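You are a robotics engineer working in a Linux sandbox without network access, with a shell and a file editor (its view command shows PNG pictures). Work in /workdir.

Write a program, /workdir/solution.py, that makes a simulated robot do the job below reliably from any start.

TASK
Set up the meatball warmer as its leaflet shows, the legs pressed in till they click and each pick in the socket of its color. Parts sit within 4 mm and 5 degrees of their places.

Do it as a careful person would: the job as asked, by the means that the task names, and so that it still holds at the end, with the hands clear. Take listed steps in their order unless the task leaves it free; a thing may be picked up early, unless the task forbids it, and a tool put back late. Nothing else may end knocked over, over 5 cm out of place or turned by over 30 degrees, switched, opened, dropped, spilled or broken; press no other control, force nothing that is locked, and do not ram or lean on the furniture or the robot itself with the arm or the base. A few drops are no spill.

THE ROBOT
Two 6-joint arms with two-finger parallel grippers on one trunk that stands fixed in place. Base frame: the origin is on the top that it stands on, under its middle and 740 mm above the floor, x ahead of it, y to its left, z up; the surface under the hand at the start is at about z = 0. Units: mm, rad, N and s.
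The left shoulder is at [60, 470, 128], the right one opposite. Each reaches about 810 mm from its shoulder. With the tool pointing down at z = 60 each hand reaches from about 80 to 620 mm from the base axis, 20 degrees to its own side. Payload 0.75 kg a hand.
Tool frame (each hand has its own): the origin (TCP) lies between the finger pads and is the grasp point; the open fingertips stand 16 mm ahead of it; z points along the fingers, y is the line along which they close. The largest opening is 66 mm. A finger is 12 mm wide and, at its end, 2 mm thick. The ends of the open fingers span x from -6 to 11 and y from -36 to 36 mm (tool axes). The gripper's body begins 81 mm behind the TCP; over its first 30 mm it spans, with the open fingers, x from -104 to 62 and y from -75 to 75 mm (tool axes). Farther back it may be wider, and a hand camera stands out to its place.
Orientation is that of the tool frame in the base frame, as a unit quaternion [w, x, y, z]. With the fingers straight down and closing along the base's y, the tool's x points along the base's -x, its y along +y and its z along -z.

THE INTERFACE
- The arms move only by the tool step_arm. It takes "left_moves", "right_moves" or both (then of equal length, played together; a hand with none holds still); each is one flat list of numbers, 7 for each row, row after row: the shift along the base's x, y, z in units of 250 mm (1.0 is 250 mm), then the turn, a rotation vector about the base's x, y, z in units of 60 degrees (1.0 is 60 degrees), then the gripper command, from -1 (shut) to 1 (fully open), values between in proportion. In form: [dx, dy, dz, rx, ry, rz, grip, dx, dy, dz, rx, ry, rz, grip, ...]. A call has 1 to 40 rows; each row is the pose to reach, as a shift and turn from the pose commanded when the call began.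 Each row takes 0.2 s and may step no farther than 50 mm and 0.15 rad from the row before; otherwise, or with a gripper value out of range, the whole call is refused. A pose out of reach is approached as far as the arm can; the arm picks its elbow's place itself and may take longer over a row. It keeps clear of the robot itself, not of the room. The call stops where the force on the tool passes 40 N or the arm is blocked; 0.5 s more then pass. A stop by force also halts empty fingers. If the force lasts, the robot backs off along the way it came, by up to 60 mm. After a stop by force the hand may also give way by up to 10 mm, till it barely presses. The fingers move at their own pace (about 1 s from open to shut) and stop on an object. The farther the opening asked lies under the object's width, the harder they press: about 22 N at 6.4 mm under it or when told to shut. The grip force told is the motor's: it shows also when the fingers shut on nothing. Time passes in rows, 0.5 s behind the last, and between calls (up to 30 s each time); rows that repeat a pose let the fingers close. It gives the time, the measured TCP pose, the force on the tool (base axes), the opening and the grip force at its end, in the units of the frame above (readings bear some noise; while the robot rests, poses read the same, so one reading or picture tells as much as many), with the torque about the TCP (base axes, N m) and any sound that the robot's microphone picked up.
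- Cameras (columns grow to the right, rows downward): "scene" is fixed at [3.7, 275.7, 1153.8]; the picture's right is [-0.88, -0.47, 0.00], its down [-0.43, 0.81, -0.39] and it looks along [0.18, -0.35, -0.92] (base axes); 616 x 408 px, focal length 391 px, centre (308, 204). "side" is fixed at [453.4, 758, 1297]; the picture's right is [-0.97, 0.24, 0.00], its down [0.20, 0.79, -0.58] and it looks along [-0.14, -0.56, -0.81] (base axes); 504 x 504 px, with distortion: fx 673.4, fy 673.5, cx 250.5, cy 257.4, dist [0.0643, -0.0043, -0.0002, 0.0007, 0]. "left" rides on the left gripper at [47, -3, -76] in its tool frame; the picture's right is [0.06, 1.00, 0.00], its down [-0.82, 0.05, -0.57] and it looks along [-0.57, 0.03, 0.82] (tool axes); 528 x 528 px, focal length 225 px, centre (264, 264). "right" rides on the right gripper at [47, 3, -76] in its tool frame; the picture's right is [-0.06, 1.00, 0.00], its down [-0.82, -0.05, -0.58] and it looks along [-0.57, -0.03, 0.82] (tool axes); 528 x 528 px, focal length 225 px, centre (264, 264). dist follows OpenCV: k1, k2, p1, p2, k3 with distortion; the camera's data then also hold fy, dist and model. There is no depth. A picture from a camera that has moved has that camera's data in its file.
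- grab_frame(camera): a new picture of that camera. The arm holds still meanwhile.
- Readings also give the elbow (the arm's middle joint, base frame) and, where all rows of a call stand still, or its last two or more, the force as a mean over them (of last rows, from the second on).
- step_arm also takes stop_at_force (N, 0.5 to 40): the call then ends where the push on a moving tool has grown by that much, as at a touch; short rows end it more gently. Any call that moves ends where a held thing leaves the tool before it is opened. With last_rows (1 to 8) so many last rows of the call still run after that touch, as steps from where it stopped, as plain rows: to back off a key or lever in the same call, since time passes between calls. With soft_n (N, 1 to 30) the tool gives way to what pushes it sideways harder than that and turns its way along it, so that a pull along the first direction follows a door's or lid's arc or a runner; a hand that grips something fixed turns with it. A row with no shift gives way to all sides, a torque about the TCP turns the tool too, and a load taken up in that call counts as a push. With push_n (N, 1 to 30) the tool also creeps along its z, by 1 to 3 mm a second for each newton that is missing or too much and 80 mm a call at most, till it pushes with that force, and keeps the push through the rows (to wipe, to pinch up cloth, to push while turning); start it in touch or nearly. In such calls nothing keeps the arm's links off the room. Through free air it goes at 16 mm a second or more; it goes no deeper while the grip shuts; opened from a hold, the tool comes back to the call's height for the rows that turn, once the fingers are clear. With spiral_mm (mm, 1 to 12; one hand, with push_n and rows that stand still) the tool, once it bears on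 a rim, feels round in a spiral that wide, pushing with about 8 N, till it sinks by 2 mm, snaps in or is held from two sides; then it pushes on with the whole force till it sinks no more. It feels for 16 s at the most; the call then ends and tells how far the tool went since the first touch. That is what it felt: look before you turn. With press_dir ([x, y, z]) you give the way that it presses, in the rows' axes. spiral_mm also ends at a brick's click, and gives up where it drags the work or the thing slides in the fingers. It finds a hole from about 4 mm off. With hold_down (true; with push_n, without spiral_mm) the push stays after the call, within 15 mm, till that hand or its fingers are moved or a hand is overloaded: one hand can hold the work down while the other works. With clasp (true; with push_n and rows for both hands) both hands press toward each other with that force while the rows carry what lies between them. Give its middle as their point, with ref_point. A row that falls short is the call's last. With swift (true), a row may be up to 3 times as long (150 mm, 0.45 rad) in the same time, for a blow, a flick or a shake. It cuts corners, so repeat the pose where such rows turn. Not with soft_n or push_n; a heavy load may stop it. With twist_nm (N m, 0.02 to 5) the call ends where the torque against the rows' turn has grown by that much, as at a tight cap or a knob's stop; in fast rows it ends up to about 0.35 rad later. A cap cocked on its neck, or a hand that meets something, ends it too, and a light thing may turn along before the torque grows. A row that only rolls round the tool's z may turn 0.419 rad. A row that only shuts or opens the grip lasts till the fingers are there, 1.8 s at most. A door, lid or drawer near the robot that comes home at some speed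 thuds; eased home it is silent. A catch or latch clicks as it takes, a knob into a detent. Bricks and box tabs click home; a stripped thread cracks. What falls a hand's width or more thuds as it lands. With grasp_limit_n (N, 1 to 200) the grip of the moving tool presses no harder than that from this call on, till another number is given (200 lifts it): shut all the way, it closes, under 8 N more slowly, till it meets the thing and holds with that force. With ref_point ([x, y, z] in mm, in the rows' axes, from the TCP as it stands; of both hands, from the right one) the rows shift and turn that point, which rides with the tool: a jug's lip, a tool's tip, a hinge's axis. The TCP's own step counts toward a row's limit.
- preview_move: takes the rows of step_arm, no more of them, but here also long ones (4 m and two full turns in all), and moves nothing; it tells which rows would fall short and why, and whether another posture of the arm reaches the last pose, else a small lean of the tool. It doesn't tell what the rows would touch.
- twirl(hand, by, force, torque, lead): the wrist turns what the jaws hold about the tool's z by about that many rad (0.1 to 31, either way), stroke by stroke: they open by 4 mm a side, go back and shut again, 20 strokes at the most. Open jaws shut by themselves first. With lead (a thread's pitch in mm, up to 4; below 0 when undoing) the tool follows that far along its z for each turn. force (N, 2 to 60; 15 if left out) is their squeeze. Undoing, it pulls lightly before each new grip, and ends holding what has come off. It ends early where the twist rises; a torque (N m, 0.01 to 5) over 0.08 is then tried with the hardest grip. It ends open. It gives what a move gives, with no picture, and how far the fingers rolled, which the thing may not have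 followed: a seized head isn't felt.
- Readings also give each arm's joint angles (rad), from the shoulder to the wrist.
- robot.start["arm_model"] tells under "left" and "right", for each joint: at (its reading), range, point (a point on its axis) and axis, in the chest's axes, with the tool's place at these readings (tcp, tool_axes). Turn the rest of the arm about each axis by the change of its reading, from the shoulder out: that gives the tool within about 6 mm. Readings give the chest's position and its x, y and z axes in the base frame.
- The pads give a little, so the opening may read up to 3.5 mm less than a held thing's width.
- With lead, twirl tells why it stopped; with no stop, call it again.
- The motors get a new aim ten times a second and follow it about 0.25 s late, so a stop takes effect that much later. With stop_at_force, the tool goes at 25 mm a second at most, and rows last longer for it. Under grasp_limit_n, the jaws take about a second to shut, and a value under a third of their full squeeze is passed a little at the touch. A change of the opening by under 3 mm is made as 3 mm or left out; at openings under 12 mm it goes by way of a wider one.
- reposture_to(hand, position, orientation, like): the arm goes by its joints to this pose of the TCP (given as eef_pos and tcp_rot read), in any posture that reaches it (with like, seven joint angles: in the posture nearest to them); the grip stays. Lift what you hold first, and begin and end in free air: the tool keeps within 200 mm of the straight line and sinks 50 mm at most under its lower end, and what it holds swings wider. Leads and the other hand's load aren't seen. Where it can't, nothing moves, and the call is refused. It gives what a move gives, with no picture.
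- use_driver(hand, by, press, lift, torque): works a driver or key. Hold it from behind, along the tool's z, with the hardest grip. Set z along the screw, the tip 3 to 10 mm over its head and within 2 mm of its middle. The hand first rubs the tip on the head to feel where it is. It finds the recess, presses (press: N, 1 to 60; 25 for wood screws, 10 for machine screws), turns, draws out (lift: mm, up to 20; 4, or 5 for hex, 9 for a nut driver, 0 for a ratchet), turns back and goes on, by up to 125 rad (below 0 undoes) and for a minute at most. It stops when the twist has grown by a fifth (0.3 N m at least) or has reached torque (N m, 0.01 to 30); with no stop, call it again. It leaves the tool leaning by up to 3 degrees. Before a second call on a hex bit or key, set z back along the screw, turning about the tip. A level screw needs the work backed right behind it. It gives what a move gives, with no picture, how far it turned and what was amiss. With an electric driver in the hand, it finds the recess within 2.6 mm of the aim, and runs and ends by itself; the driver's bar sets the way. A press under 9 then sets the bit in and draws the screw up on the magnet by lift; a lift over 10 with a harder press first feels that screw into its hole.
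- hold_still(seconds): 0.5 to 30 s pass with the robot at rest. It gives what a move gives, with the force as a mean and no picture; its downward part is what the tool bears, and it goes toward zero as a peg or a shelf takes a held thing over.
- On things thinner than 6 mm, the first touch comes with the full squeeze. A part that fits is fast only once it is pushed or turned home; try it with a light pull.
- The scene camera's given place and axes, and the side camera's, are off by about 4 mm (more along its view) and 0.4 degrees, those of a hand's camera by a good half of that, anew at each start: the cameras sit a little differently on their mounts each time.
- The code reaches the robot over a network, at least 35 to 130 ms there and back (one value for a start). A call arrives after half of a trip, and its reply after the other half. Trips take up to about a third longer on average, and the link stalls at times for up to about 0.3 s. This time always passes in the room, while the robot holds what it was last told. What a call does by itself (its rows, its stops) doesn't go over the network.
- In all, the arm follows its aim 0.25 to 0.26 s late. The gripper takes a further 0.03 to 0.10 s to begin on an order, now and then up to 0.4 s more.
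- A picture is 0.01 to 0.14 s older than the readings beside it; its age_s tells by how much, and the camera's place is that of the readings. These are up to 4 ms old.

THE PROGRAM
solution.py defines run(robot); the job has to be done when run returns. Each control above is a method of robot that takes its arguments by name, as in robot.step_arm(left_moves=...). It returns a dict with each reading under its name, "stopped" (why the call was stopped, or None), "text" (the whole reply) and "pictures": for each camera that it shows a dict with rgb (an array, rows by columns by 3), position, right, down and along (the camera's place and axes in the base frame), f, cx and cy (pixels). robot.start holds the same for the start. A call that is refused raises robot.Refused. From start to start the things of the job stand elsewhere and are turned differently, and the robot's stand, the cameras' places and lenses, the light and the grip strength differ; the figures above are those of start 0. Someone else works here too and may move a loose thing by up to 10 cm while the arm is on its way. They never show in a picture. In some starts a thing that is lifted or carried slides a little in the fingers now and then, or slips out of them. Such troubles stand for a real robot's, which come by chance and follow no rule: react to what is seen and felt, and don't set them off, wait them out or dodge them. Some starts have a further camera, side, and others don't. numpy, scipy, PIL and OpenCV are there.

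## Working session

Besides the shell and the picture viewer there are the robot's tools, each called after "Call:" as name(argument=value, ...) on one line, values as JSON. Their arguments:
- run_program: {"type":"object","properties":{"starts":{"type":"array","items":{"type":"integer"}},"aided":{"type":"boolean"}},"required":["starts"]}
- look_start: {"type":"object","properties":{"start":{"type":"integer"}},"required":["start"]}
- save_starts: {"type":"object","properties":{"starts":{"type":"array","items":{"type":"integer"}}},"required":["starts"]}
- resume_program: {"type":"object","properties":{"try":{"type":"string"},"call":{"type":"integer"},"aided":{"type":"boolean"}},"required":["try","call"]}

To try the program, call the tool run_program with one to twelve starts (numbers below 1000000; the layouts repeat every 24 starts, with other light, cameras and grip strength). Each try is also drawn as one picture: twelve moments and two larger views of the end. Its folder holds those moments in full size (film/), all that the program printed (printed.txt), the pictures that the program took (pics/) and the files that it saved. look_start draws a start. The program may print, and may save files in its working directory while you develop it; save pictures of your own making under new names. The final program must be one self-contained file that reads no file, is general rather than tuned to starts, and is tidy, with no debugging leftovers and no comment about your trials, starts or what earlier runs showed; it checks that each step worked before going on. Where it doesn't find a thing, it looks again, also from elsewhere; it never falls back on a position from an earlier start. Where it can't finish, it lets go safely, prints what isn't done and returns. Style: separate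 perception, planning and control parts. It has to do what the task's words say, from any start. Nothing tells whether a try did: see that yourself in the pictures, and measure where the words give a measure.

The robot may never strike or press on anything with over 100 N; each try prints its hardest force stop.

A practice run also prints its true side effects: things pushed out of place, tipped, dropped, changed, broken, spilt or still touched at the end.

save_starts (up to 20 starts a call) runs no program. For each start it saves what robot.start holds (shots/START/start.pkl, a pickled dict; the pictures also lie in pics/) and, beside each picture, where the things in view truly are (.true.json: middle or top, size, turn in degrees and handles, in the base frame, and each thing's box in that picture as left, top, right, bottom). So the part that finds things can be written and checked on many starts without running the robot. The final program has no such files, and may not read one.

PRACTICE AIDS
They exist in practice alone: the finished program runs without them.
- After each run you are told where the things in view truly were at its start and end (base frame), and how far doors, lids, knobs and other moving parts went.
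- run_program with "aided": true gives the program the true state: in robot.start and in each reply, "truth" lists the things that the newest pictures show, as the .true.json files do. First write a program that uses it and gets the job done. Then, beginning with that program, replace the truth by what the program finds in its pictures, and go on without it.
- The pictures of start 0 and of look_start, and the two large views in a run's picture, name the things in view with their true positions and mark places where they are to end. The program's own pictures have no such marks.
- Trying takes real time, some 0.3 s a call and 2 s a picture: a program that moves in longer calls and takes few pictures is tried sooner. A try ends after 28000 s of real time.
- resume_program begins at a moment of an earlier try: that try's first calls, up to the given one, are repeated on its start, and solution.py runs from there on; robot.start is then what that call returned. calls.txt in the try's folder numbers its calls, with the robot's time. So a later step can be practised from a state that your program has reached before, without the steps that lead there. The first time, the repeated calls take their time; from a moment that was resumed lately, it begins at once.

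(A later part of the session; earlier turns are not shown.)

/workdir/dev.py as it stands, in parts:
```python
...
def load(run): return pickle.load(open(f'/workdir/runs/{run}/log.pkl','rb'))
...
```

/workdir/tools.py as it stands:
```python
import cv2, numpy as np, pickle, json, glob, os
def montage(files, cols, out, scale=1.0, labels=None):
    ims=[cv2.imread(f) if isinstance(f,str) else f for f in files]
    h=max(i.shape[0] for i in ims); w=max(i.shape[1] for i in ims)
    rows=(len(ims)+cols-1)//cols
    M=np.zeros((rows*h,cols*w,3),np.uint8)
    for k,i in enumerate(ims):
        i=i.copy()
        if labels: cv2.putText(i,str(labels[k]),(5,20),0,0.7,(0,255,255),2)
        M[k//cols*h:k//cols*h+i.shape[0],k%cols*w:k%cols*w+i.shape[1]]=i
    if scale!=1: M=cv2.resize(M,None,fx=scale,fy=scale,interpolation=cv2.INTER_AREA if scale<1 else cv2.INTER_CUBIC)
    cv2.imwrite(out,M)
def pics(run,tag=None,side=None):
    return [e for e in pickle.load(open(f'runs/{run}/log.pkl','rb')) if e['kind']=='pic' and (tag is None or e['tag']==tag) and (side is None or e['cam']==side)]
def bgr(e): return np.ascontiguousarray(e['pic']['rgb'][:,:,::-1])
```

```bash
cd /workdir && cat build.py ed.py fakeall.sh; cat fake.py; cat dev.py; cat tmp/show.py; ls runs | tail -12; cat tmp/dbg2.py tmp/dbg3.py
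```

```text
import glob,sys
s=''.join(open(f).read() for f in sorted(glob.glob('/workdir/src/[a-z]_*.py')))
if '--dev' in sys.argv: s+='\n_HOOKS='+repr(open('/workdir/hooks.py').read())+open('/workdir/wrap.py').read()
open('/workdir/solution.py','w').write(s); compile(s,'solution.py','exec'); print(len(s.split('\n')),'lines')
def sub(f,*pairs):
    f='/workdir/'+f; s=open(f).read()
    for a,b in pairs:
        assert a in s,(f,a); s=s.replace(a,b)
    open(f,'w').write(s)
def span(f,a,b,new):
    f='/workdir/'+f; s=open(f).read(); i=s.index(a); j=s.index(b,i) if b else len(s); open(f,'w').write(s[:i]+new+s[j:])
cd /workdir; export OMP_NUM_THREADS=1 OPENBLAS_NUM_THREADS=1
(timeout 1500 python3 fake.py ${1:-0 1 2 3 4 5 6 7 8 9 10 11} > tmp/a.txt 2>&1 & timeout 1500 python3 fake.py ${2:-12 13 14 15 16 17 18 19 20 21 22 23} > tmp/b.txt 2>&1; wait); cat tmp/a.txt tmp/b.txt | cut -c1-200 | head -60
"""kinematics-only stand-in robot with truth-based perception: checks that the planning code runs"""
import pickle,json,glob,sys,time,numpy as np
exec(open('/workdir/solution.py').read())
class Fake:
    class Refused(Exception): pass
    def __init__(s,k=0):
        s.start=pickle.load(open(f'/workdir/shots/{k}/start.pkl','rb')); s.T={a:reading_pose(s.start,a) for a in SIDES}; s.w={a:66 for a in SIDES}; s.t=0
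        s.m={a:inverse(s.T[a])@camera_pose(s.start['pictures'][a]) for a in SIDES}; s.pics=0
        T=json.load(open(glob.glob(f'/workdir/shots/{k}/pics/*scene.true.json')[0])); s.truth=T if isinstance(T,list) else T['things']
    def reading(s):
        r=dict(stopped=None,text='clock click',clock=s.t)
        for a in SIDES:
            x,y,z,w=Rotation.from_matrix(s.T[a][:3,:3]).as_quat(); r.update({a+'_eef_pos':s.T[a][:3,3],a+'_tcp_rot':[w,x,y,z],a+'_width':s.w[a],a+'_force':[0,0,0]})
        return r
    def preview_move(s,**k): return dict(text='every row is in reach')
    def hold_still(s,**k): return s.reading()
    def step_arm(s,**k):
        for a in SIDES:
            if a+'_moves' in k:
                R=np.reshape(k[a+'_moves'],(-1,7)); assert len(R)<=40; T0=p=s.T[a]
                for r in R:
                    T=pose(T0[:3,3]+r[:3]*250,rotation(r[3:6]*60*DEG)@T0[:3,:3]); assert steps_between(p,T,50,.15)<1; p=T
                s.T[a]=T; s.w[a]=33*(r[6]+1) or NOW.get('w',0); s.t+=.2*len(R)+.5
        return s.reading()
    def grab_frame(s,camera):
        p=dict(s.start['pictures'][camera]); s.pics+=1
        if camera in SIDES: C=s.T[camera]@s.m[camera]; p.update(position=C[:3,3],right=C[:3,0],down=C[:3,1],along=C[:3,2])
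        return dict(pictures={camera:p})
NOW={}
H={'pick':62.3,'leg':35.3,'lid':21.2,'pot':34.6,'ring':4.5,'cup':6.8,'light':10.3}
def setup(k):
    F=Fake(k); left=list(F.truth)
    Calibration.learn=lambda s,v:1; Calibration.fit_mount=lambda *a:0; Scene.register=lambda *a:0
    Arm.SAG=np.zeros(6); Arm.slack=lambda s,j:np.zeros(6); Arm.LEAST_MOVE=0
    Scene.measure=lambda s,p,V,f,*a:(f,.8); Scene.identify=lambda s,p,V,f:(f,.8)
    g=globals(); g['board_grey']=lambda *a:np.ones(3); g['socket_colours']=lambda *a:dict(zip([PALETTE[i] for i in (5,1,4,3,2,0)],PICK_SEATS))
    g['find_tray']=lambda V,b,o:Fit(b@pose([14,300*o,0]),1,1,None)
    def search(s,p,V,*a):
        if not left or p.frame is not None: return p.frame,.8
        n=str(p).split()[-1]; t=next(t for t in left if t['name'].split()[-1]==n and (n!='pick' or p.colour.name in t['name'])); left.remove(t); c=np.array(t['centre'])
        R=rot_x(90*DEG) if n=='pick' else rot_z((t['yaw']-30*(n=='ring'))*DEG)
        if t['tilt'] and n!='pick':
            d=c[:2]-(s.board@pose([14,300*np.sign(c[1]),0]))[:2,3]; e=np.abs(d)-TRAY_HALF; o=np.zeros(3); o[e.argmax()]=np.sign(d[e.argmax()]); R=rotation(np.cross(UP,o)*t['tilt']*DEG)@R
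        NOW.setdefault('cover',[]).append(len(s.showing(p,V,pose(c,R)@pose([0,0,-H[n]]))))
        return pose(c,R)@pose([0,0,-H[n]]),.8
    Scene.search=search; Scene._likeliest=None
    def grips(s,g): return True
    Job.grips=grips
    return F
if __name__=='__main__':
    tk=Job.take
    def take(s,p,m,v): NOW['w']=m[0].grasp.width; return tk(s,p,m,v)
    Job.take=take
    for k in map(int,sys.argv[1:]):
        _TRACE.clear(); NOW.clear(); t=time.time(); F=setup(k); _NOW['echo']=0
        import os,io,contextlib; os.chdir('/tmp'); _NOW['n']=0
        with contextlib.redirect_stdout(io.StringIO()): run(F)
        P=[l.split() for l in _TRACE if ' plan ' in l and 'TROUBLE' not in l]
        print(k,'sim',round(F.t),'cpu',round(time.time()-t),'cover',min(NOW.get('cover',[0])),'plans',len(P),'max cost',max([float(p[4]) for p in P]+[0]),'options',sum('option' in l for l in _TRACE),[' '.join(p[4:11]) for p in P[13::2]][:2],flush=True)
        for l in [l for l in _TRACE if any(w in l for w in ('TROUBLE','Traceback'))][:2]: print(l[:1500])
        if len(sys.argv)==2: print('\n'.join(l for l in _TRACE if ' plan ' in l))
import glob, pickle, json, sys
exec(''.join(open(f).read() for f in sorted(glob.glob('/workdir/src/[a-e]_*.py'))))
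from tools import montage, pics, bgr
np.set_printoptions(suppress=True,linewidth=200,precision=2)
def reading_pose(r,side):
    w,x,y,z=r[side+'_tcp_rot']; return pose(r[side+'_eef_pos'],Rotation.from_quat([x,y,z,w]).as_matrix())
def draw(v,items,scale=2,crop=None,gamma=1):
    im=cv2.resize((255*(v.rgb[:,:,::-1]/255.)**gamma).astype(np.uint8),None,fx=scale,fy=scale,interpolation=cv2.INTER_CUBIC); allp=[]
    for k,(sh,fr) in enumerate(items):
        S,px,n=v.outline(sh,fr); ok=v.sees(apply(fr,S[:,:3])); allp.append(px)
        for u,o in zip((px+.5)*scale-.5,ok):
            if o: cv2.circle(im,(int(round(u[0])),int(round(u[1]))),1,[(0,255,0),(255,0,255),(255,255,0)][k%3],-1)
    if crop:
        c=np.clip((allp[0].min(0)+allp[0].max(0))/2*scale,crop//2,np.array(im.shape[1::-1])-crop//2).astype(int); im=im[c[1]-crop//2:c[1]+crop//2,c[0]-crop//2:c[0]+crop//2]
    return im
def calibrate_old(run,guess):
    P=pics(run); given={}; mounts={}
    for side in ('left','right'):
        E=[e for e in P if e['cam']==side]
        given[side]=from_twist(np.mean([to_twist(inverse(reading_pose(e['r'],side))@camera_pose(e['pic'])) for e in E],0))
        V=[View(e['pic'],given[side]) for e in E if e['tag']=='board'][:3]
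        f=track(V,finger_shape(66),np.eye(4),spread(3,0.02)); mounts[side]=inverse(f.frame)@given[side]
    cal=Calibration(guess,mounts)
    def view(e):
        side=e['cam']; q=solve_joints(side,camera_pose(e['pic'])@inverse(given[side])); v=View(e['pic'],cal.camera(side,q)); v.mask_fingers(cal.tool(side,q),e['r'][side+'_width']); v.q=q; return v
    B=[e for e in P if e['tag']=='board']; n=len(B)//2
    for e in B[:8]+B[n:n+8]:
        v=view(e); f=track([v],BOARD,cal.board(),cal.board_uncertainty(e['cam'],v.q),4000)
        if f.score>.5: cal.add(e['cam'],v.q,inverse(v.camera)@f.frame,f.information)
        else: print('miss',f.score)
    return cal,view,P
def load(run): return pickle.load(open(f'/workdir/runs/{run}/log.pkl','rb'))
def unpack(r):
    r=dict(r)
    if r.get('pictures'): r['pictures']={k:dict(p,rgb=cv2.imdecode(p['rgb'],1)) for k,p in r['pictures'].items()}
    return r
def cmds(L,side):
    T=reading_pose(L[0][2],side); out=[]
    for n,(name,kw,r) in enumerate(L):
        if name=='step_arm' and side+'_moves' in kw and 'refused' not in r:
            R=np.reshape(kw[side+'_moves'],(-1,7)); x=R[-1]; T=pose(T[:3,3]+x[:3]*250,rotation(x[3:6]*60*DEG)@T[:3,:3])
            qj=np.array(r[side+'_joint angles'])[[0,1,3,4,5,6]]*(np.array([-1,1,1,-1,1,-1]) if side=='left' else 1)
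            out.append((n,len(R),solve_joints(side,T),solve_joints(side,reading_pose(r,side)),qj))
    return out
def c8(k):
    D=pickle.load(open(f'/workdir/tmp/c8_{k}.pkl','rb')); cal=Calibration({}); cal.__dict__.update(D['cal'])
    V={s:[cal.view(s,p[0],65.9) for p in D['P'][s]] for s in ('left','right')}
    for s in V:
        for v,p in zip(V[s],D['P'][s]): v.truth=p[2]
    return cal,V,D

_L={}
def dump(run): return pickle.load(open(f'/workdir/runs/{run}/dump.pkl','rb'))
def restore(run,d):
    if run not in _L: _L.clear(); _L[run]=load(run)
    class C:
        def board(s): return d['board']
    sc=Scene(C()); sc.trays=d['trays']
    for p,f in zip(sc.parts,d['frames']): p.frame=f
    V=[]
    for e in d['views']:
        v=View(unpack(_L[run][e['n']][2])['pictures'][e['side']],e['camera']); v.tool=e['tool']; v.grey=e['grey']; v.side=e['side']; v.mask_fingers(e['opening']); v.truth=_L[run][e['n']][2].get('truth'); V.append(v)
    p=sc.parts[d['index']]; sc._block(V,p)
    return sc,p,V
import sys; sys.path.insert(0,'/workdir')
from dev import *
# usage: show.py out scale crop run:n[:view] ...   (raw and overlay side by side)
out,scale,crop=sys.argv[1],float(sys.argv[2]),int(sys.argv[3]); ims=[]; lab=[]; raw=[]
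for a in sys.argv[4:]:
    a=a.split(':'); run=a[0].replace('s','_start'); n=int(a[1])
    d=[d for d in dump(run) if d['n']==n][-1]; sc,p,V=restore(run,d)
    for v in (V if len(a)<3 else [V[int(a[2])]]):
        ims.append(draw(v,[(p.kind.shape,d['frame'])],scale,crop,0.6)); lab.append(':'.join(a[:2]))
        class E:
            def __init__(s,sh): s.sh=sh
            def edges(s,eye): return s.sh.edges(eye)
        b=v.free; v.free=b*0; raw.append(draw(v,[(p.kind.shape,d['frame'])],scale,crop,0.6)); v.free=b
montage(raw+ims if len(ims)<=4 else ims,min(len(ims),4),out,1,lab+lab)
009_start0
010_start0
010_start1
011_start0
011_start1
011_start4
012_start0
012_start14
012_start17
012_start2
012_start22
012_start5
import sys; sys.path.insert(0,'/workdir')
exec(open('/workdir/fake.py').read().split("if __name__")[0])
def world(k):
    F=setup(k); J=Job(F); J.prepare(); S=J.scene
    for kind,places,z in ((CUPS,CUP_SEATS,21),(TEA_LIGHTS,CUP_SEATS,25.3),(LEGS,LEG_SEATS,22.3),(RINGS,[(0,0)],84.8),(POTS,[(0,0)],86.4),(LIDS,[(0,0)],148.4)):
        for p,pl in zip([p for p in S.parts if p.kind is kind],places): p.frame=S.board@pose([*pl,z]); p.placed=True
    return J
if __name__=='__main__':
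  J=world(int(sys.argv[1])); S=J.scene; P=J.planner; print(S.board[:2,3])
  names=['%s%d'%('AB'[y>0],l) for y,l in product((0,180),(-45,-40,-35,-20,0,20,30,40))]
  for col,pl in J.sockets.items():
    part=J.next_part(PICKS,col); seat=J.seat(pl,22,26).frame; side='left' if pl[1]>0 else 'right'
    print(pl,side,'take',' '.join('%s:%.1f'%(n,h[0][0]) for n,g in zip(names,GRASPS[PICKS]) if (h:=P.handholds('right',part,part.frame,g))))
    for n,g in zip(names,GRASPS[PICKS]):
        if n not in ('A-45','A-35','B20','B30','B40'): continue
        h=P.handholds(side,part,seat,g)
        print('   ',n,[('%.1f'%c,round(heading((f@g.tool)[:,2])/DEG),J.calibration.joints(side,f@g.tool)[2:].round(1).tolist()) for c,f in h[:2]])
import sys
exec(open('/workdir/tmp/dbg2.py').read().split("if __name__=='__main__':\n  J=")[0])
J=world(int(sys.argv[1])); S=J.scene; P=J.planner; print(S.board[:2,3])
def g(l,y=0): return inverse(lying(5.75))@pose([88,0,0])@pinch(6.5,1.8,l,yaw=y)
GL={'A%d'%l:g(l) for l in (-35,-44)}
GR={**{'A%d'%l:g(l) for l in (-44,-35,-20,0,15,30,45)},**{'B%d'%l:g(l,180) for l in (-30,-15,0,20,40)}}
part=J.next_part(PICKS); out=[]; ob=S.obstacles(part); ob=ob[:4]+ob[5:]; sp=hand_spheres(23.5)
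def best(side,f,G):
    o=[]
    for n,t in G.items():
        T=f@t; r=min(P.room(side,T),P.room(side,raised(T,40)))
        if r>.03:
            c=clearance([T,raised(T,30)],sp,[x for x in ob if x[0] is not TRAY_SOLID]).min()
            o.append((min(r/.2,c/10,1.5),n,round(r,2),round(c),J.calibration.joints(side,T)[[0,2,3,4]].round(2).tolist()))
    return max(o,default=None)
for x,y,a in product(range(140,226,10),range(-160,161,20),range(-180,180,15)):
    f=pose([x,y,0],rot_z((a+180)*DEG))@pose([-88,0,0])@lying(5.75)
    if S.ground(np.vstack([apply(f,PICK.skin)[:,:2]+s for s in spread_round(5,4)])).max()>0: continue
    l=best('left',f,GL); r=l and l[0]>.3 and best('right',f,GR)
    if r: out.append((min(l[0],r[0]),x,y,a,l[1:],r[1:]))
for o in sorted(out,key=lambda o:-o[0])[:12]: print('%.2f'%o[0],*o[1:4],*[str(v).replace('np.float64','') for v in o[4:]])
```

```bash
cd /workdir; ls start0/pics; python3 -c "
import json
d=json.load(open('shots/0/pics/000_scene.true.json')) if __import__('os').path.exists('shots/0/pics/000_scene.true.json') else None
print(str(d)[:600])"
```

```text
000_left.json
000_left.png
000_right.json
000_right.png
000_scene.json
000_scene.png
000_side.json
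000_side.png
{'time_s': 0.0, 'things': [{'name': 'candle cup', 'centre': [122.0, -248.0, 7.0], 'size': [46.0, 46.0, 14.0], 'yaw': -115.0, 'tilt': 0, 'foot_top_z': [0.0, 14.0], 'box': [346, 188, 360, 202]}, {'name': 'tea light', 'centre': [393.0, -476.0, 21.0], 'size': [38.0, 38.0, 21.0], 'yaw': -21.0, 'tilt': 0, 'foot_top_z': [10.0, 31.0], 'box': [306, 102, 317, 114]}, {'name': 'candle cup', 'centre': [309.0, -440.0, 17.0], 'size': [46.0, 46.0, 14.0], 'yaw': 90.0, 'tilt': 0, 'foot_top_z': [10.0, 24.0], 'box': [322, 119, 335, 132]}, {'name': 'tea light', 'centre': [458.0, -472.0, 21.0], 'size': [38.0, 38.0,
```

View /workdir/start0/pics/000_scene.png

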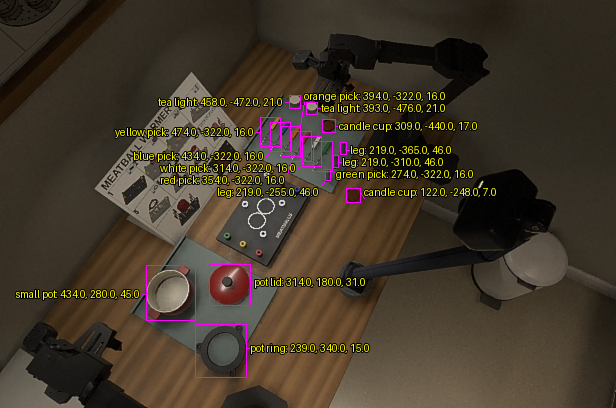

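View /workdir/start0/pics/000_side.png

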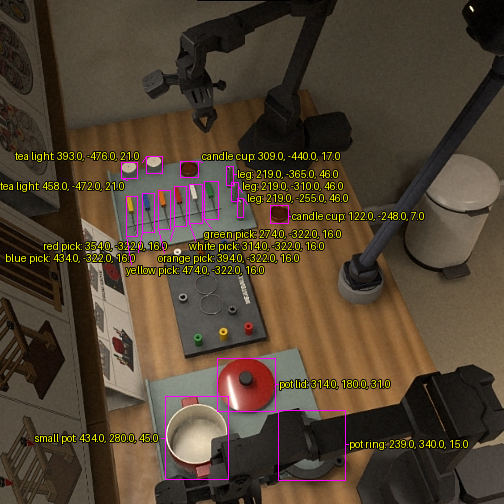

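```bash
cd /workdir && cat tmp/press.py | head -30; for s in 0 5; do grep -v -e search -e register -e preview runs/012_start$s/trace.txt | grep -n -A22 "LOCATED leg" | head -50 | cut -c1-170; echo; done
```

```text
import sys; sys.path.insert(0,'/workdir')
from dev import *
for run in sys.argv[1:]:
    L=load(run.replace('s','_start'))
    for n,(name,kw,r) in enumerate(L):
        if 'snap' in r.get('text',''):
            side='right' if 'right_moves' in kw else 'left'
            print(run,n,side[0],'gf',r[side+'_gripper_force'],' '.join('%s%.1f/%.0f'%('*'*(m==n),L[m][2][side+'_eef_pos'][2]-r[side+'_eef_pos'][2],L[m][2][side+'_force'][2]) for m in range(n-7,n+3) if L[m][0]=='step_arm'),[l for l in r['text'].split('\n') if 'heard' in l])
75: 249  371.5 LOCATED leg right [-114.8 -204.8   10.8] tilt [-0.3 -0.3] yaw -0.06
76- 249  371.5   plan right 1.82 grasp 1 to [299.8   6.2  23.9] [0. 0. 1.] q [ 0.9 -0.3  2.5  0.   0.7 -0.1]
77- 252  375.1       measure leg 3 merit 0.74 moved [ 0.1  0.  -0.1] [ 0.1 -0.   0. ]
78- 252  375.1       measure leg 1 merit 0.75 moved [ 0.1  0.1 -0.2] [ 0.1 -0.  -0. ]
79- 257  382.5     home_in 4 [0.5 0.2 1.5] [ 0.1  0.1 -0.1]
80- 260  385.4     grips True 14.00
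81- 261  387.2   TAKEN leg width 14.00 in hand [-0.3  0.1 -0.5  0.2  0.1  0.2]
82- 264  391.7       measure leg 1 merit 0.63 moved [ 0.1  0.3 -0.1] [-0.2 -0.8 -0. ]
83- 264  391.7       measure leg 1 merit 0.65 moved [ 0.4  0.9 -0.9] [-0.2 -0.3 -0. ]
84- 264  391.7     load [-0.5  0.2 -0.4  0.4 -0.7  0.1] width 14.00 q [ 1.1  0.5  1.3 -0.   1.1  0.1]
85- 268  395.7     home_in 4 [ 0.4 -0.3  0.5] [-0.2  0.1  0.1]
86- 270  397.7     lower True 2 [0.3 0.3 4.1] F [1.7 4.  3. ]
87- 278  408.4 step_arm heard: snap
88- 281  413.9     press 11 [  2.    3.1 -14.3] F [-2.1 -3.1 15.2]
89- 284  421.2   PUT
90- 291  429.2       measure leg 2 merit 0.73 moved [-2.7 -3.6 12.7] [0.  2.2 0.1]
91: 291  429.2 LOCATED leg right [-33.2  57.1  22.2] tilt [-0.   0.1] yaw 60.09
92- 291  429.2 DONE leg 0.86
93- 297  439.2       measure leg 2 merit 0.77 moved [0.3 0.1 0.2] [ 0.3 -0.2  0.2]
94: 297  439.2 LOCATED leg right [-114.9 -314.7   10.6] tilt [-0.3 -0.2] yaw -2.63
95- 297  439.2   plan right 1.80 grasp 1 to [398.6 -51.3  23.9] [0. 0. 1.] q [ 0.6 -0.6  2.7  0.1  0.8 -0.2]
96- 300  442.5       measure leg 3 merit 0.78 moved [ 0.  -0.  -0.2] [ 0.  -0.1  0. ]
97- 300  442.5       measure leg 1 merit 0.77 moved [ 0.  -0.  -0.1] [ 0. -0.  0.]
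98- 304  449.2     home_in 3 [-0.1 -0.3  1.7] [ 0.1 -0.1  0. ]
99- 307  452.0     grips True 13.70
100- 308  453.8   TAKEN leg width 13.70 in hand [ 0.2 -0.  -0.2 -0.  -0.   0.1]
101- 311  460.4       measure leg 1 merit 0.69 moved [ 0.1  0.4 -0. ] [-0.2 -0.8 -0. ]
102- 311  460.4       measure leg 1 merit 0.69 moved [ 0.2  0.5 -0. ] [-0.2 -1.  -0. ]
103- 311  460.4     load [-0.   0.2 -0.2  0.2 -0.9  0.1] width 13.70 q [ 0.9  0.5  1.2 -0.   1.2  0.1]
104- 315  464.6     home_in 4 [-0.3 -0.4  0.8] [-0.1  0.   0.1]
105- 317  466.6     lower False 2 [0.7 0.4 8.6] F [1.4 2.3 4.1]
106- 319  468.4       measure leg 1 merit 0.71 moved [-0.1 -0.1  0.1] [ 0.1 -0.7 -0. ]
107- 319  468.4       measure leg 1 merit 0.71 moved [-0.4 -0.3  0.7] [ 0.  -1.1 -0. ]
108- 319  468.4     load [ 0.1  0.2 -0.4  0.1 -1.6  0.1] width 13.70 q [ 0.9  0.5  1.2 -0.   1.2  0.1]
109- 324  474.1     home_in 5 [ 0.4 -0.3 -2.6] [ 0.  -0.3 -0.2]
110- 326  475.9     lower False 2 [ 0.1 -0.1  7.6] F [-1.3 -1.   2.6]
111- 328  477.7       measure leg 1 merit 0.68 moved [ 0.4  0.4 -0.1] [ 0.1 -1.6 -0. ]
112- 328  477.7       measure leg 1 merit 0.68 moved [ 0.5  0.5 -0.3] [ 0.1 -1.6 -0. ]
113- 328  477.7     load [-0.1  0.2 -0.2  0.  -3.2  0.1] width 13.70 q [ 0.9  0.6  1.2 -0.   1.2  0.1]
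114- 331  481.2     home_in 3 [0.6 0.1 4.3] [0.1 0.1 0.3]
115- 333  483.4     lower True 2 [0.7 0.7 3.4] F [0.1 2.  4. ]
116- 338  488.8 step_arm heard: snap
--
120: 354  513.5 LOCATED leg right [66.  -0.2 22.4] tilt [0.1 0.3] yaw 46.74
121- 354  513.5 DONE leg 0.77
122- 360  522.5       measure leg 2 merit 0.76 moved [ 0.3  0.2 -0.2] [ 0.2 -0.2 -0.7]
123: 360  522.5 LOCATED leg right [-114.8 -259.7   10.5] tilt [-0.4 -0.1] yaw -0.53
124- 360  522.5   plan right 1.76 grasp 1 to [ 299.4 -108.1   23.9] [0. 0. 1.] q [ 0.8 -0.4  2.6 -0.   0.7  0. ]
125- 363  526.1       measure leg 3 merit 0.72 moved [ 0.1 -0.1  0.1] [ 0.1 -0.   0. ]
126- 363  526.1       measure leg 1 merit 0.77 moved [ 0.2 -0.1 -0.1] [ 0.  -0.1  0. ]

80: 251  381.2 LOCATED leg right [-114.7 -205.4   10.1] tilt [-0.1  0.1] yaw 3.09
81- 251  381.2   plan right 1.82 grasp 1 to [299.5   6.7  23.9] [0. 0. 1.] q [ 0.9 -0.3  2.4  0.   0.7 -0.2]
82- 254  384.8       measure leg 3 merit 0.76 moved [0.1 0.1 0.3] [ 0.1 -0.3  0. ]
83- 254  384.8       measure leg 1 merit 0.78 moved [ 0.2  0.2 -0. ] [ 0.1 -0.1  0. ]
84- 259  392.7     home_in 4 [ 0.  -0.3  1.2] [-0.  -0.1  0. ]
85- 262  395.7     grips True 13.90
86- 263  397.5   TAKEN leg width 13.90 in hand [-0.5 -0.  -1.2  0.   0.1  0.2]
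87- 266  402.1       measure leg 1 merit 0.64 moved [0.4 0.4 0.1] [ 0.8 -0.8  0. ]
88- 266  402.1       measure leg 1 merit 0.65 moved [ 0.6  0.7 -0.4] [ 0.8 -0.5  0. ]
89- 266  402.1     load [-0.9 -0.3 -1.2 -0.7 -0.7  0.3] width 13.90 q [ 1.1  0.5  1.3 -0.   1.1  0.1]
90- 272  408.4     home_in 6 [ 0.1 -1.5 -1.2] [0.3 0.2 0. ]
91- 273  409.2     lower False 1 [ 0.9  1.1 11.2] F [1.8 4.6 7.9]
92- 275  410.8       measure leg 1 merit 0.62 moved [-0.1 -0.2  0.1] [-0.8  3.7 -0. ]
93- 275  410.8       measure leg 1 merit 0.65 moved [-0.4 -0.8 -0.4] [-0.8  6.3 -0.1]
94- 275  410.8     load [-0.8 -0.2 -0.7  0.1  5.6  0.2] width 13.60 q [ 1.1  0.5  1.3 -0.1  1.1  0.1]
95- 277  414.3     home_in 2 [0.4 0.3 3.5] [ 0.1 -0.2 -0.1]
96- 279  416.8     lower False 2 [0.7 2.2 9.3] F [1.6 2.4 7.5]
97- 281  418.6       measure leg 1 merit 0.72 moved [0.3 0.6 0.3] [0.2 0.3 0. ]
98- 281  418.6       measure leg 1 merit 0.73 moved [ 0.5  0.9 -0. ] [0.2 0.6 0. ]
99- 281  418.6     load [-1.6 -0.2 -0.7 -0.1  6.   0.3] width 13.90 q [ 1.1  0.4  1.4 -0.   1.   0.1]
100- 288  425.6     home_in 7 [ 0.  -1.  -0.7] [0.  0.  0.2]
101- 290  427.9     lower False 2 [0.2 2.2 9.4] F [0.7 3.  6.6]
102- 291  429.7 TROUBLE in put the leg does not go into its place
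```

```bash
cd /workdir && for s in 0 2 5 14 17 22; do echo "== $s"; grep -e "plan " -e "  load" -e "lower" -e DONE -e TROUBLE runs/012_start$s/trace.txt | awk '/DONE lid/{f=1} f' | cut -c1-130 | head -14; done; grep -h "lower" runs/01[12]_start*/trace.txt | wc -l
```

```text
== 0
== 2
 570  815.2 DONE lid 0.37
 578  827.5   plan right 3.93 grasp 2 to [95.3 -1.6  5.8] [0.9 0.5 0. ] q [0.2 0.  2.3 0.4 0.7 1.4]
 594  865.1     load [-1.1  0.3 -2.3  1.3  5.1  0.4] width 11.00 q [1.3 1.  0.7 0.2 1.7 0.7]
 600  871.8     lower True 1 [0.3 0.8 1.3] F [-1.2 -5.1  4.7]
 610  885.5   plan left 3.13 grasp 2 to [278.6  67.6  22. ] [0. 0. 1.] q [-1.1  0.5  1.7 -0.4  1.  -1.5]
 633  934.3     load [-0.2 -0.3 -5.2 -0.2 13.2 -0.7] width 11.00 q [-0.8  0.   2.2 -1.8  0.7  2.2]
 641  945.1     lower True 5 [-0.2 -1.2 -1. ] F [ 0.9 -2.3  4.8]
 657  968.0 TROUBLE in locate the red pick is not where it was
 663  979.2   plan left 2.68 grasp 2 to [278.6  67.6  22. ] [0. 0. 1.] q [-0.9  0.2  2.1 -0.6  0.5 -2. ]
 678 1013.1     load [-1.2 -0.2  0.  -0.   0.6  0.1] width 10.80 q [-0.8  0.   2.2 -1.8  0.7  2.1]
 682 1017.5     lower False 1 [-0.6 -1.  25.6] F [0.8 1.8 6.5]
 684 1019.5     load [-1.3 -0.3  0.  -0.1  0.9  0.1] width 10.80 q [-0.8  0.   2.3 -1.8  0.8  2.2]
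 689 1025.0     lower False 2 [ 1.  -2.9 24.4] F [-0.3  2.4 10.1]
 691 1026.7     load [-1.2 -0.3  0.3  0.1  1.5 -0.4] width 11.00 q [-0.8  0.   2.3 -1.8  0.8  2.2]
== 5
== 14
 674  979.7 DONE lid 0.37
 682  992.0   plan right 4.43 grasp 2 to [ 95.3 -31.6   5.8] [0.9 0.5 0. ] q [-0.  -0.   2.4  0.5  0.7  1.3]
 697 1029.1     load [ 0.3 -0.1 -0.4  0.2  0.1 -0.2] width 10.90 q [1.2 0.8 1.  0.2 1.6 0.7]
 701 1033.1     lower True 1 [-0.8 -0.2  0.5] F [1.6 4.2 3.5]
 711 1046.8   plan left 2.73 grasp 1 to [279.5  14.   22. ] [0. 0. 1.] q [-1.1  0.6  1.6 -0.6  1.1 -1.3]
 734 1089.6     load [ 2.5 -0.1 -3.8 -0.  11.5 -0.6] width 10.90 q [-0.9  0.1  2.  -1.4  0.6  1.8]
 744 1101.5     lower True 5 [-0.4 -0.7 -0.2] F [ 0.5 -1.7  4.4]
 760 1123.7 TROUBLE in locate the red pick is not where it was
 772 1142.3 TROUBLE in locate the red pick is not where it was
 772 1142.3 TROUBLE in assemble the red pick is not in its place
 780 1155.2   plan right 3.48 grasp 1 to [ 333.4 -216.2   22. ] [0. 0. 1.] q [-0.1  0.2  2.2  0.7  0.9  1. ]
 795 1186.1     load [ 1.   0.4 -4.4 -0.5  9.6 -0.3] width 10.90 q [ 0.2 -0.1  2.2  1.2  1.1 -2. ]
 805 1197.6     lower True 5 [-0.8  0.1 -0.5] F [1.2 0.5 3.4]
 821 1223.8 TROUBLE in locate the orange pick is not where it was
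== 17
== 22
 517  753.9 DONE lid 0.27
 525  765.9   plan right 4.48 grasp 2 to [95.3 -1.6  5.8] [0.9 0.5 0. ] q [0.3 0.  2.3 0.3 0.6 1.6]
 540  802.9     load [ 2.4  0.1  0.9 -0.3 -1.4 -0.6] width 10.80 q [1.3 1.  0.7 0.2 1.8 0.8]
 545  808.2     lower True 1 [-0.7  0.1  0.3] F [ 5.3 17.6 -0.7]
 555  821.7 TROUBLE in plan no grasp takes the red pick to its place
 561  835.6   plan left 3.44 grasp 1 to [286.1  66.4  22. ] [0. 0. 1.] q [-1.1  0.5  1.7 -0.6  1.1 -1.3]
 584  881.2     load [ 1.1 -0.4 -3.  -0.3 10.2 -1.2] width 10.80 q [-0.8  0.   2.1 -1.4  0.7  1.8]
 592  891.0     lower True 5 [ 0.6  0.2 -1. ] F [ 0.9 -1.1  4.5]
 608  912.7 TROUBLE in locate the red pick is not where it was
 608  912.7 TROUBLE in assemble the red pick is not in its place
 616  926.2   plan right 2.74 grasp 1 to [ 340.  -163.8   22. ] [0. 0. 1.] q [0.1 0.2 2.2 0.7 0.8 1.1]
 631  957.3     load [ 1.8  0.5 -2.5 -0.6 10.8  0.4] width 10.80 q [ 0.4 -0.   2.2  1.2  1.  -1.9]
 641  969.0     lower True 5 [-1.5 -1.1 -1.9] F [ 0.8 -0.4  3.7]
 657  995.5 TROUBLE in locate the orange pick is not where it was
94
```

```bash
cd /workdir && python3 tmp/show.py tmp/o.png 1.5 0 012s2:594 012s2:678 012s14:795 012s22:631 2>&1 | tail -3; grep -n "PICKS:" -A3 runs/012_start2/solution.py 2>/dev/null | head
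```

```text
1008:    PICKS: [Grasp(inverse(lying(5.75)) @ pose([89, 0, 0]) @ pinch(6.5, 1.8, lean), 11.5, 30, abs(lean + 30) / 90)
1009-            for lean in (-40, -30, -20, 0, 15, 30)],
1010-}
1011-
--
1025:        if kind.symmetry and kind is not PICKS:
1026-            turn = np.linalg.norm(to_twist(inverse(nearest) @ frame)[3:])
1027-        shift = apply(frame, kind.shape.centre) - apply(nearest, kind.shape.centre)
1028-        return max(np.hypot(*shift[:2]) / 3.2, abs(shift[2]) / 2, turn / (4 * DEG))
```

View /workdir/tmp/o.png

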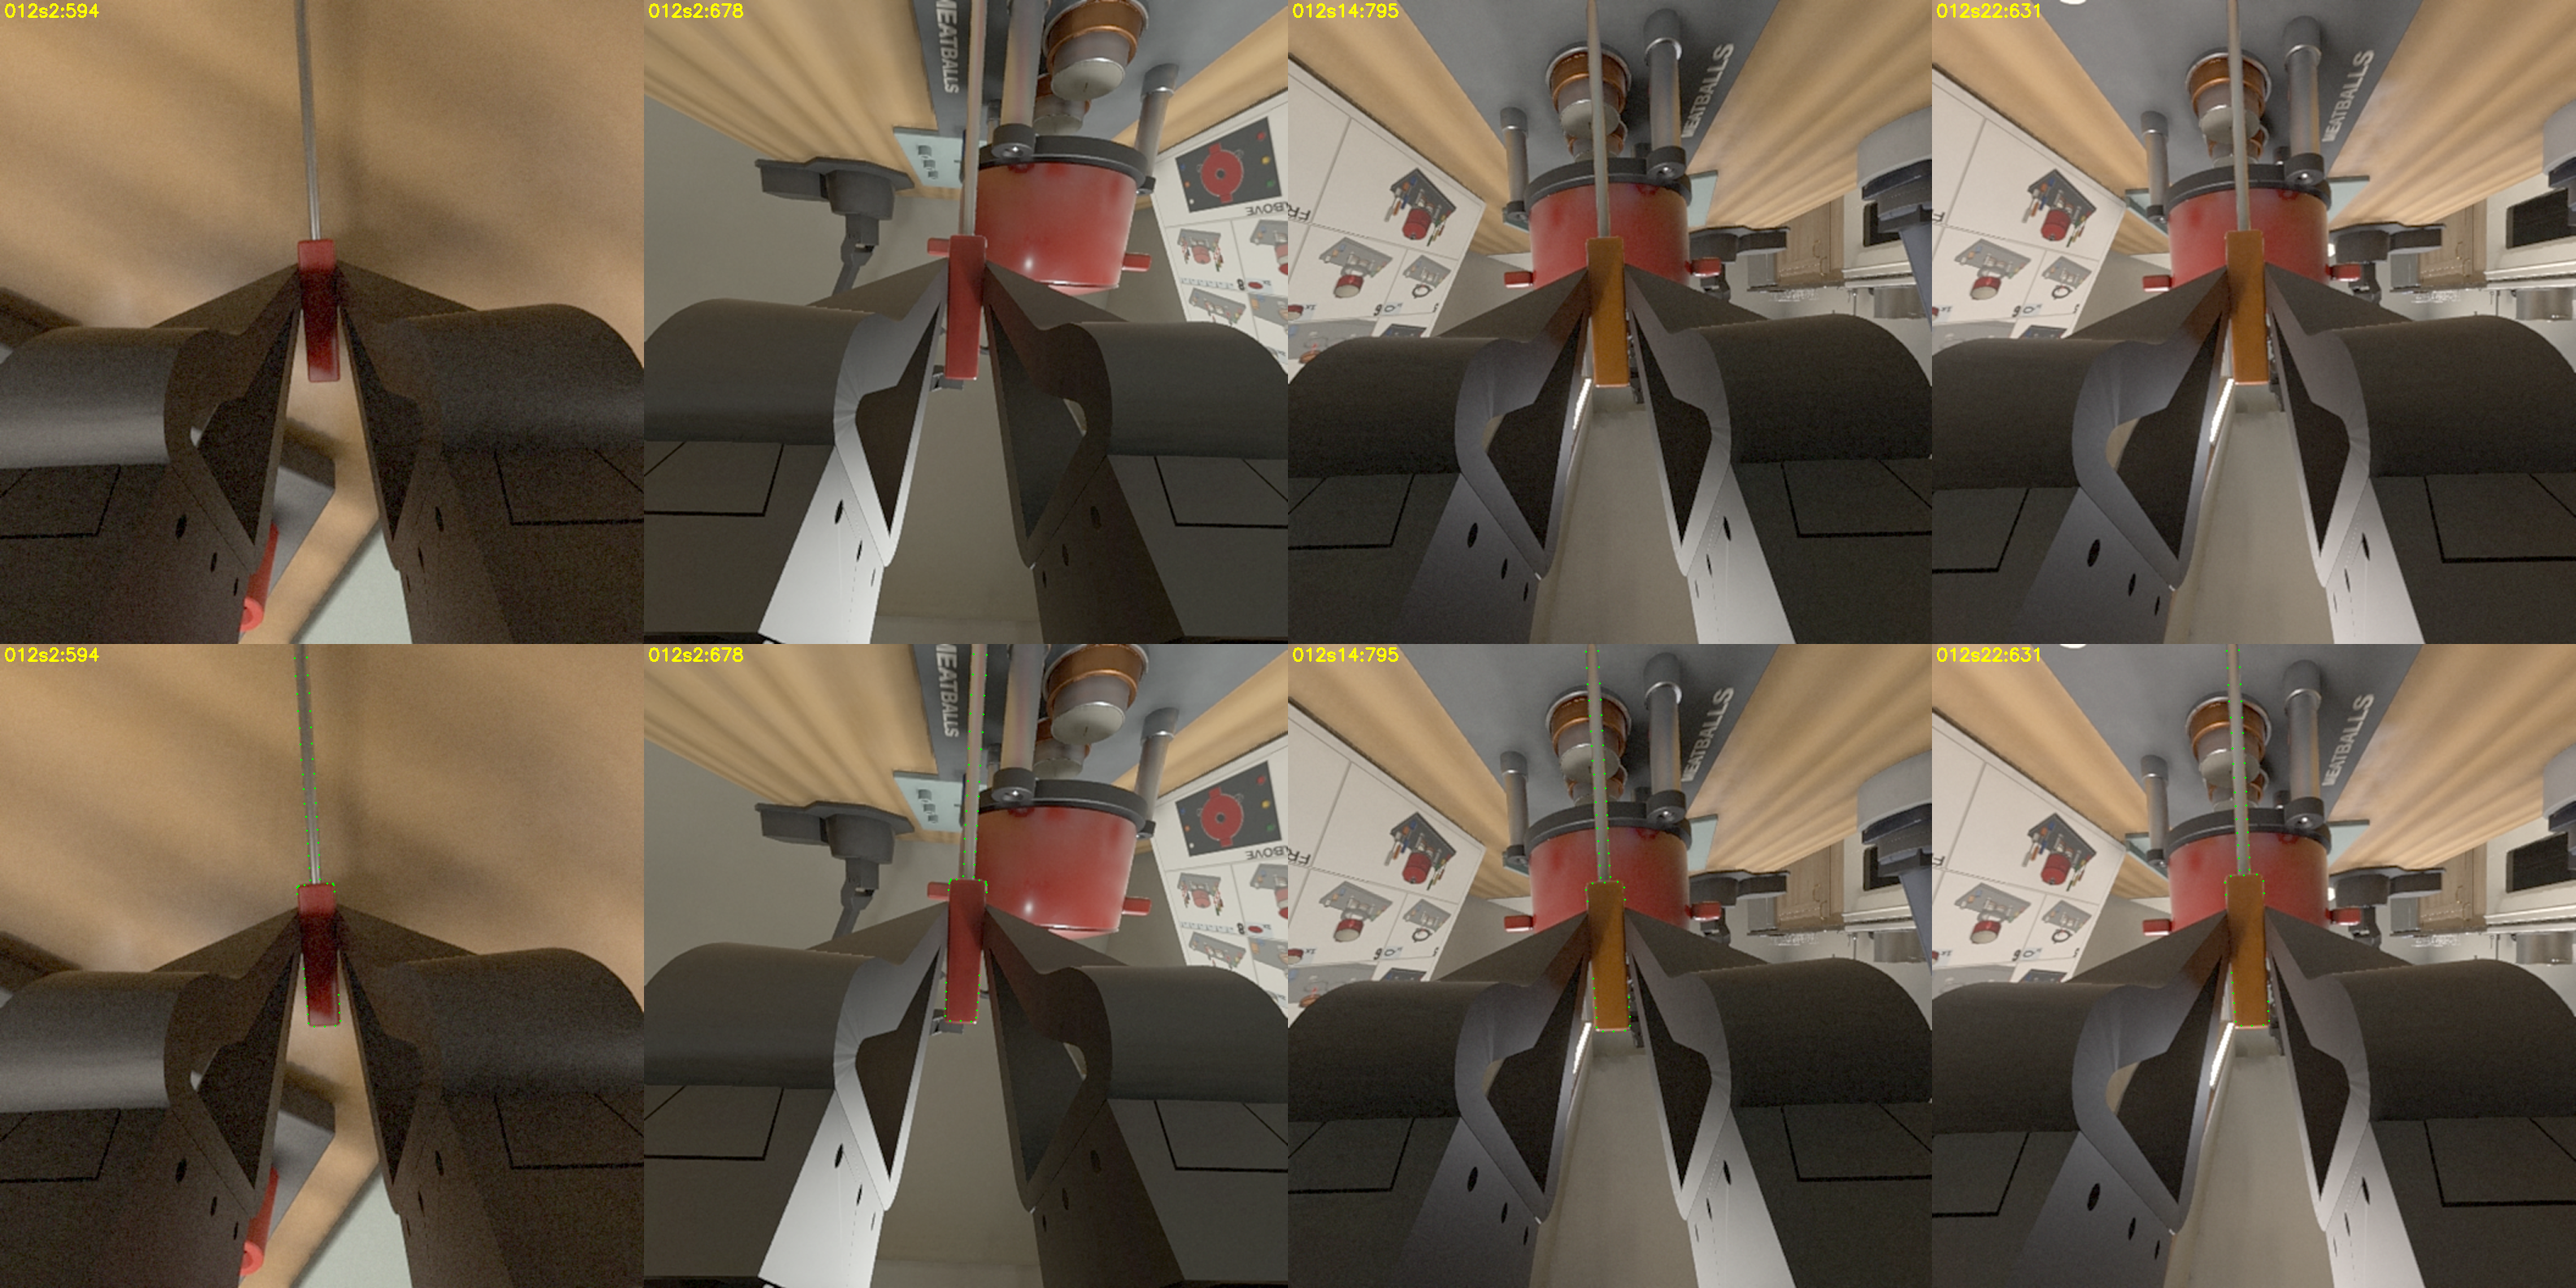

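```bash
cd /workdir && cat > tmp/q.py <<'E'
import sys; sys.path.insert(0,'/workdir')
from dev import *
for run in ('012_start2','012_start14','012_start22'):
    L=load(run); last={}
    for n,(name,kw,r) in enumerate(L):
        if name=='grab_frame' and r.get('truth'):
            T=r['truth']; T=T if isinstance(T,list) else T.get('things',T)
            for t in T:
                if 'pick' in t['name']:
                    k=(tuple(t['centre']),t['tilt'],t['yaw'])
                    if t['name'] in last and last[t['name']][0]==k and not last[t['name']][1] and n>500: print(run,n,t['name'],t['centre'],t['size'],t['tilt'],t['yaw']); last[t['name']][1]=1
                    elif t['name'] not in last or last[t['name']][0]!=k: last[t['name']]=[k,n<500]
E
python3 tmp/q.py | head -30; grep -h "LOCATED.*pick" runs/012_start2/trace.txt | cut -c1-130
```

```text
012_start2 607 orange pick [394.0, -322.0, 16.0] [12.0, 12.0, 125.0] 90 -86.0
012_start2 607 blue pick [434.0, -322.0, 16.0] [12.0, 12.0, 125.0] 90 -86.0
012_start2 607 yellow pick [474.0, -322.0, 16.0] [12.0, 12.0, 125.0] 90 -86.0
012_start2 610 red pick [149.0, 27.0, 6.0] [12.0, 12.0, 125.0] 90 -148.0
012_start2 651 red pick [291.0, 73.0, 25.0] [12.0, 12.0, 125.0] 98 178.0
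012_start2 710 red pick [280.0, 65.0, 84.0] [12.0, 12.0, 125.0] 1 0.0
012_start2 740 orange pick [350.0, -207.0, 6.0] [12.0, 12.0, 125.0] 90 -162.0
012_start2 761 green pick [273.0, -322.0, 16.0] [12.0, 12.0, 125.0] 90 -86.0
012_start2 761 blue pick [433.0, -322.0, 16.0] [12.0, 12.0, 125.0] 90 -86.0
012_start2 761 yellow pick [475.0, -322.0, 16.0] [12.0, 12.0, 125.0] 90 -151.0
012_start2 782 yellow pick [467.0, -320.0, 16.0] [12.0, 12.0, 125.0] 90 -79.0
012_start2 804 green pick [273.0, -322.0, 16.0] [12.0, 12.0, 125.0] 90 -87.0
012_start2 804 white pick [313.0, -322.0, 16.0] [12.0, 12.0, 125.0] 90 -87.0
012_start2 804 blue pick [433.0, -322.0, 16.0] [12.0, 12.0, 125.0] 90 -87.0
012_start2 819 yellow pick [150.0, -34.0, 6.0] [12.0, 12.0, 125.0] 90 -121.0
012_start2 847 green pick [272.0, -323.0, 16.0] [12.0, 12.0, 125.0] 90 -84.0
012_start2 847 white pick [313.0, -322.0, 16.0] [12.0, 12.0, 125.0] 90 -88.0
012_start2 847 blue pick [433.0, -322.0, 16.0] [12.0, 12.0, 125.0] 90 -88.0
012_start2 904 green pick [272.0, -323.0, 16.0] [12.0, 12.0, 125.0] 90 -88.0
012_start2 907 white pick [313.0, -322.0, 16.0] [12.0, 12.0, 125.0] 90 -89.0
012_start2 907 orange pick [350.0, -207.0, 6.0] [12.0, 12.0, 125.0] 90 -172.0
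012_start2 907 blue pick [221.0, -145.0, 6.0] [12.0, 12.0, 125.0] 90 -5.0
012_start2 992 white pick [408.0, -163.0, 37.0] [12.0, 12.0, 125.0] 112 169.0
012_start2 992 orange pick [347.0, -205.0, 6.0] [12.0, 12.0, 125.0] 90 166.0
012_start14 711 red pick [149.0, 0.0, 6.0] [12.0, 12.0, 125.0] 90 -150.0
012_start14 754 red pick [314.0, 38.0, 22.0] [12.0, 12.0, 125.0] 105 138.0
012_start14 815 green pick [269.0, -370.0, 16.0] [12.0, 12.0, 125.0] 90 -88.0
012_start14 815 white pick [309.0, -370.0, 16.0] [12.0, 12.0, 125.0] 90 -88.0
012_start14 815 orange pick [312.0, -226.0, 30.0] [12.0, 12.0, 125.0] 103 90.0
012_start14 815 blue pick [429.0, -373.0, 16.0] [12.0, 12.0, 125.0] 90 -88.0
 578  827.5 LOCATED red pick right [  19.5 -210.5   16. ] tilt [ -0.5 -57.3] yaw -8.38
 610  885.5 LOCATED red pick right [-238.    44.6    7.3] tilt [48.8 30. ] yaw 134.02
 618  902.7 LOCATED red pick left [-238.5   43.7    9.5] tilt [48.8 30. ] yaw -160.59
 663  979.2 LOCATED red pick left [-44.4  62.1  32.2] tilt [ 1.6 56.8] yaw -68.33
 710 1052.5 LOCATED orange pick right [  59.6 -210.7   13. ] tilt [ -0.7 -57.3] yaw -160.82
 740 1098.0 LOCATED yellow pick right [ 141.3 -211.1   12.6] tilt [ -2.  -57.2] yaw -158.49
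 761 1145.5 LOCATED yellow pick right [ 135.6 -211.5   28.8] tilt [  0.2 -57. ] yaw 150.66
 782 1198.8 LOCATED yellow pick right [ 124.9 -208.8   32.7] tilt [  2.7 -56.7] yaw 151.51
 819 1277.0 LOCATED yellow pick right [-215.1  -35.9    8.5] tilt [28.5 49.7] yaw 164.33
 825 1287.8 LOCATED green pick right [ -61.5 -210.    14.4] tilt [ -0.3 -57.3] yaw -157.35
 847 1329.1 LOCATED green pick right [ -71.4 -214.2   36.2] tilt [  1.1 -57.2] yaw 168.85
 856 1352.6 LOCATED green pick right [ -69.7 -211.3   27.6] tilt [ -0.5 -57.2] yaw -171.65
 865 1377.9 LOCATED green pick right [ -70.4 -211.2   30.5] tilt [  0.6 -57.3] yaw 177.73
 874 1400.4 LOCATED blue pick right [ 100.1 -210.7   13.8] tilt [ -1.1 -57.3] yaw -31.53
 921 1479.9 LOCATED blue pick right [-109.   -32.9    7.2] tilt [ -4.3 -57.1] yaw 80.25
 937 1490.5 LOCATED blue pick right [-109.2  -32.7    8.7] tilt [ -4.2 -57.1] yaw 47.23
 949 1501.7 LOCATED white pick right [ -20.9 -210.4   15. ] tilt [ -0.8 -57.3] yaw -17.67
1004 1586.9 LOCATED white pick right [ 93.8 -39.7  13.2] tilt [-14.  -55.4] yaw -132.30
1010 1591.9 LOCATED white pick right [ 94.5 -38.4  10.4] tilt [-14.1 -55.3] yaw -129.72
```

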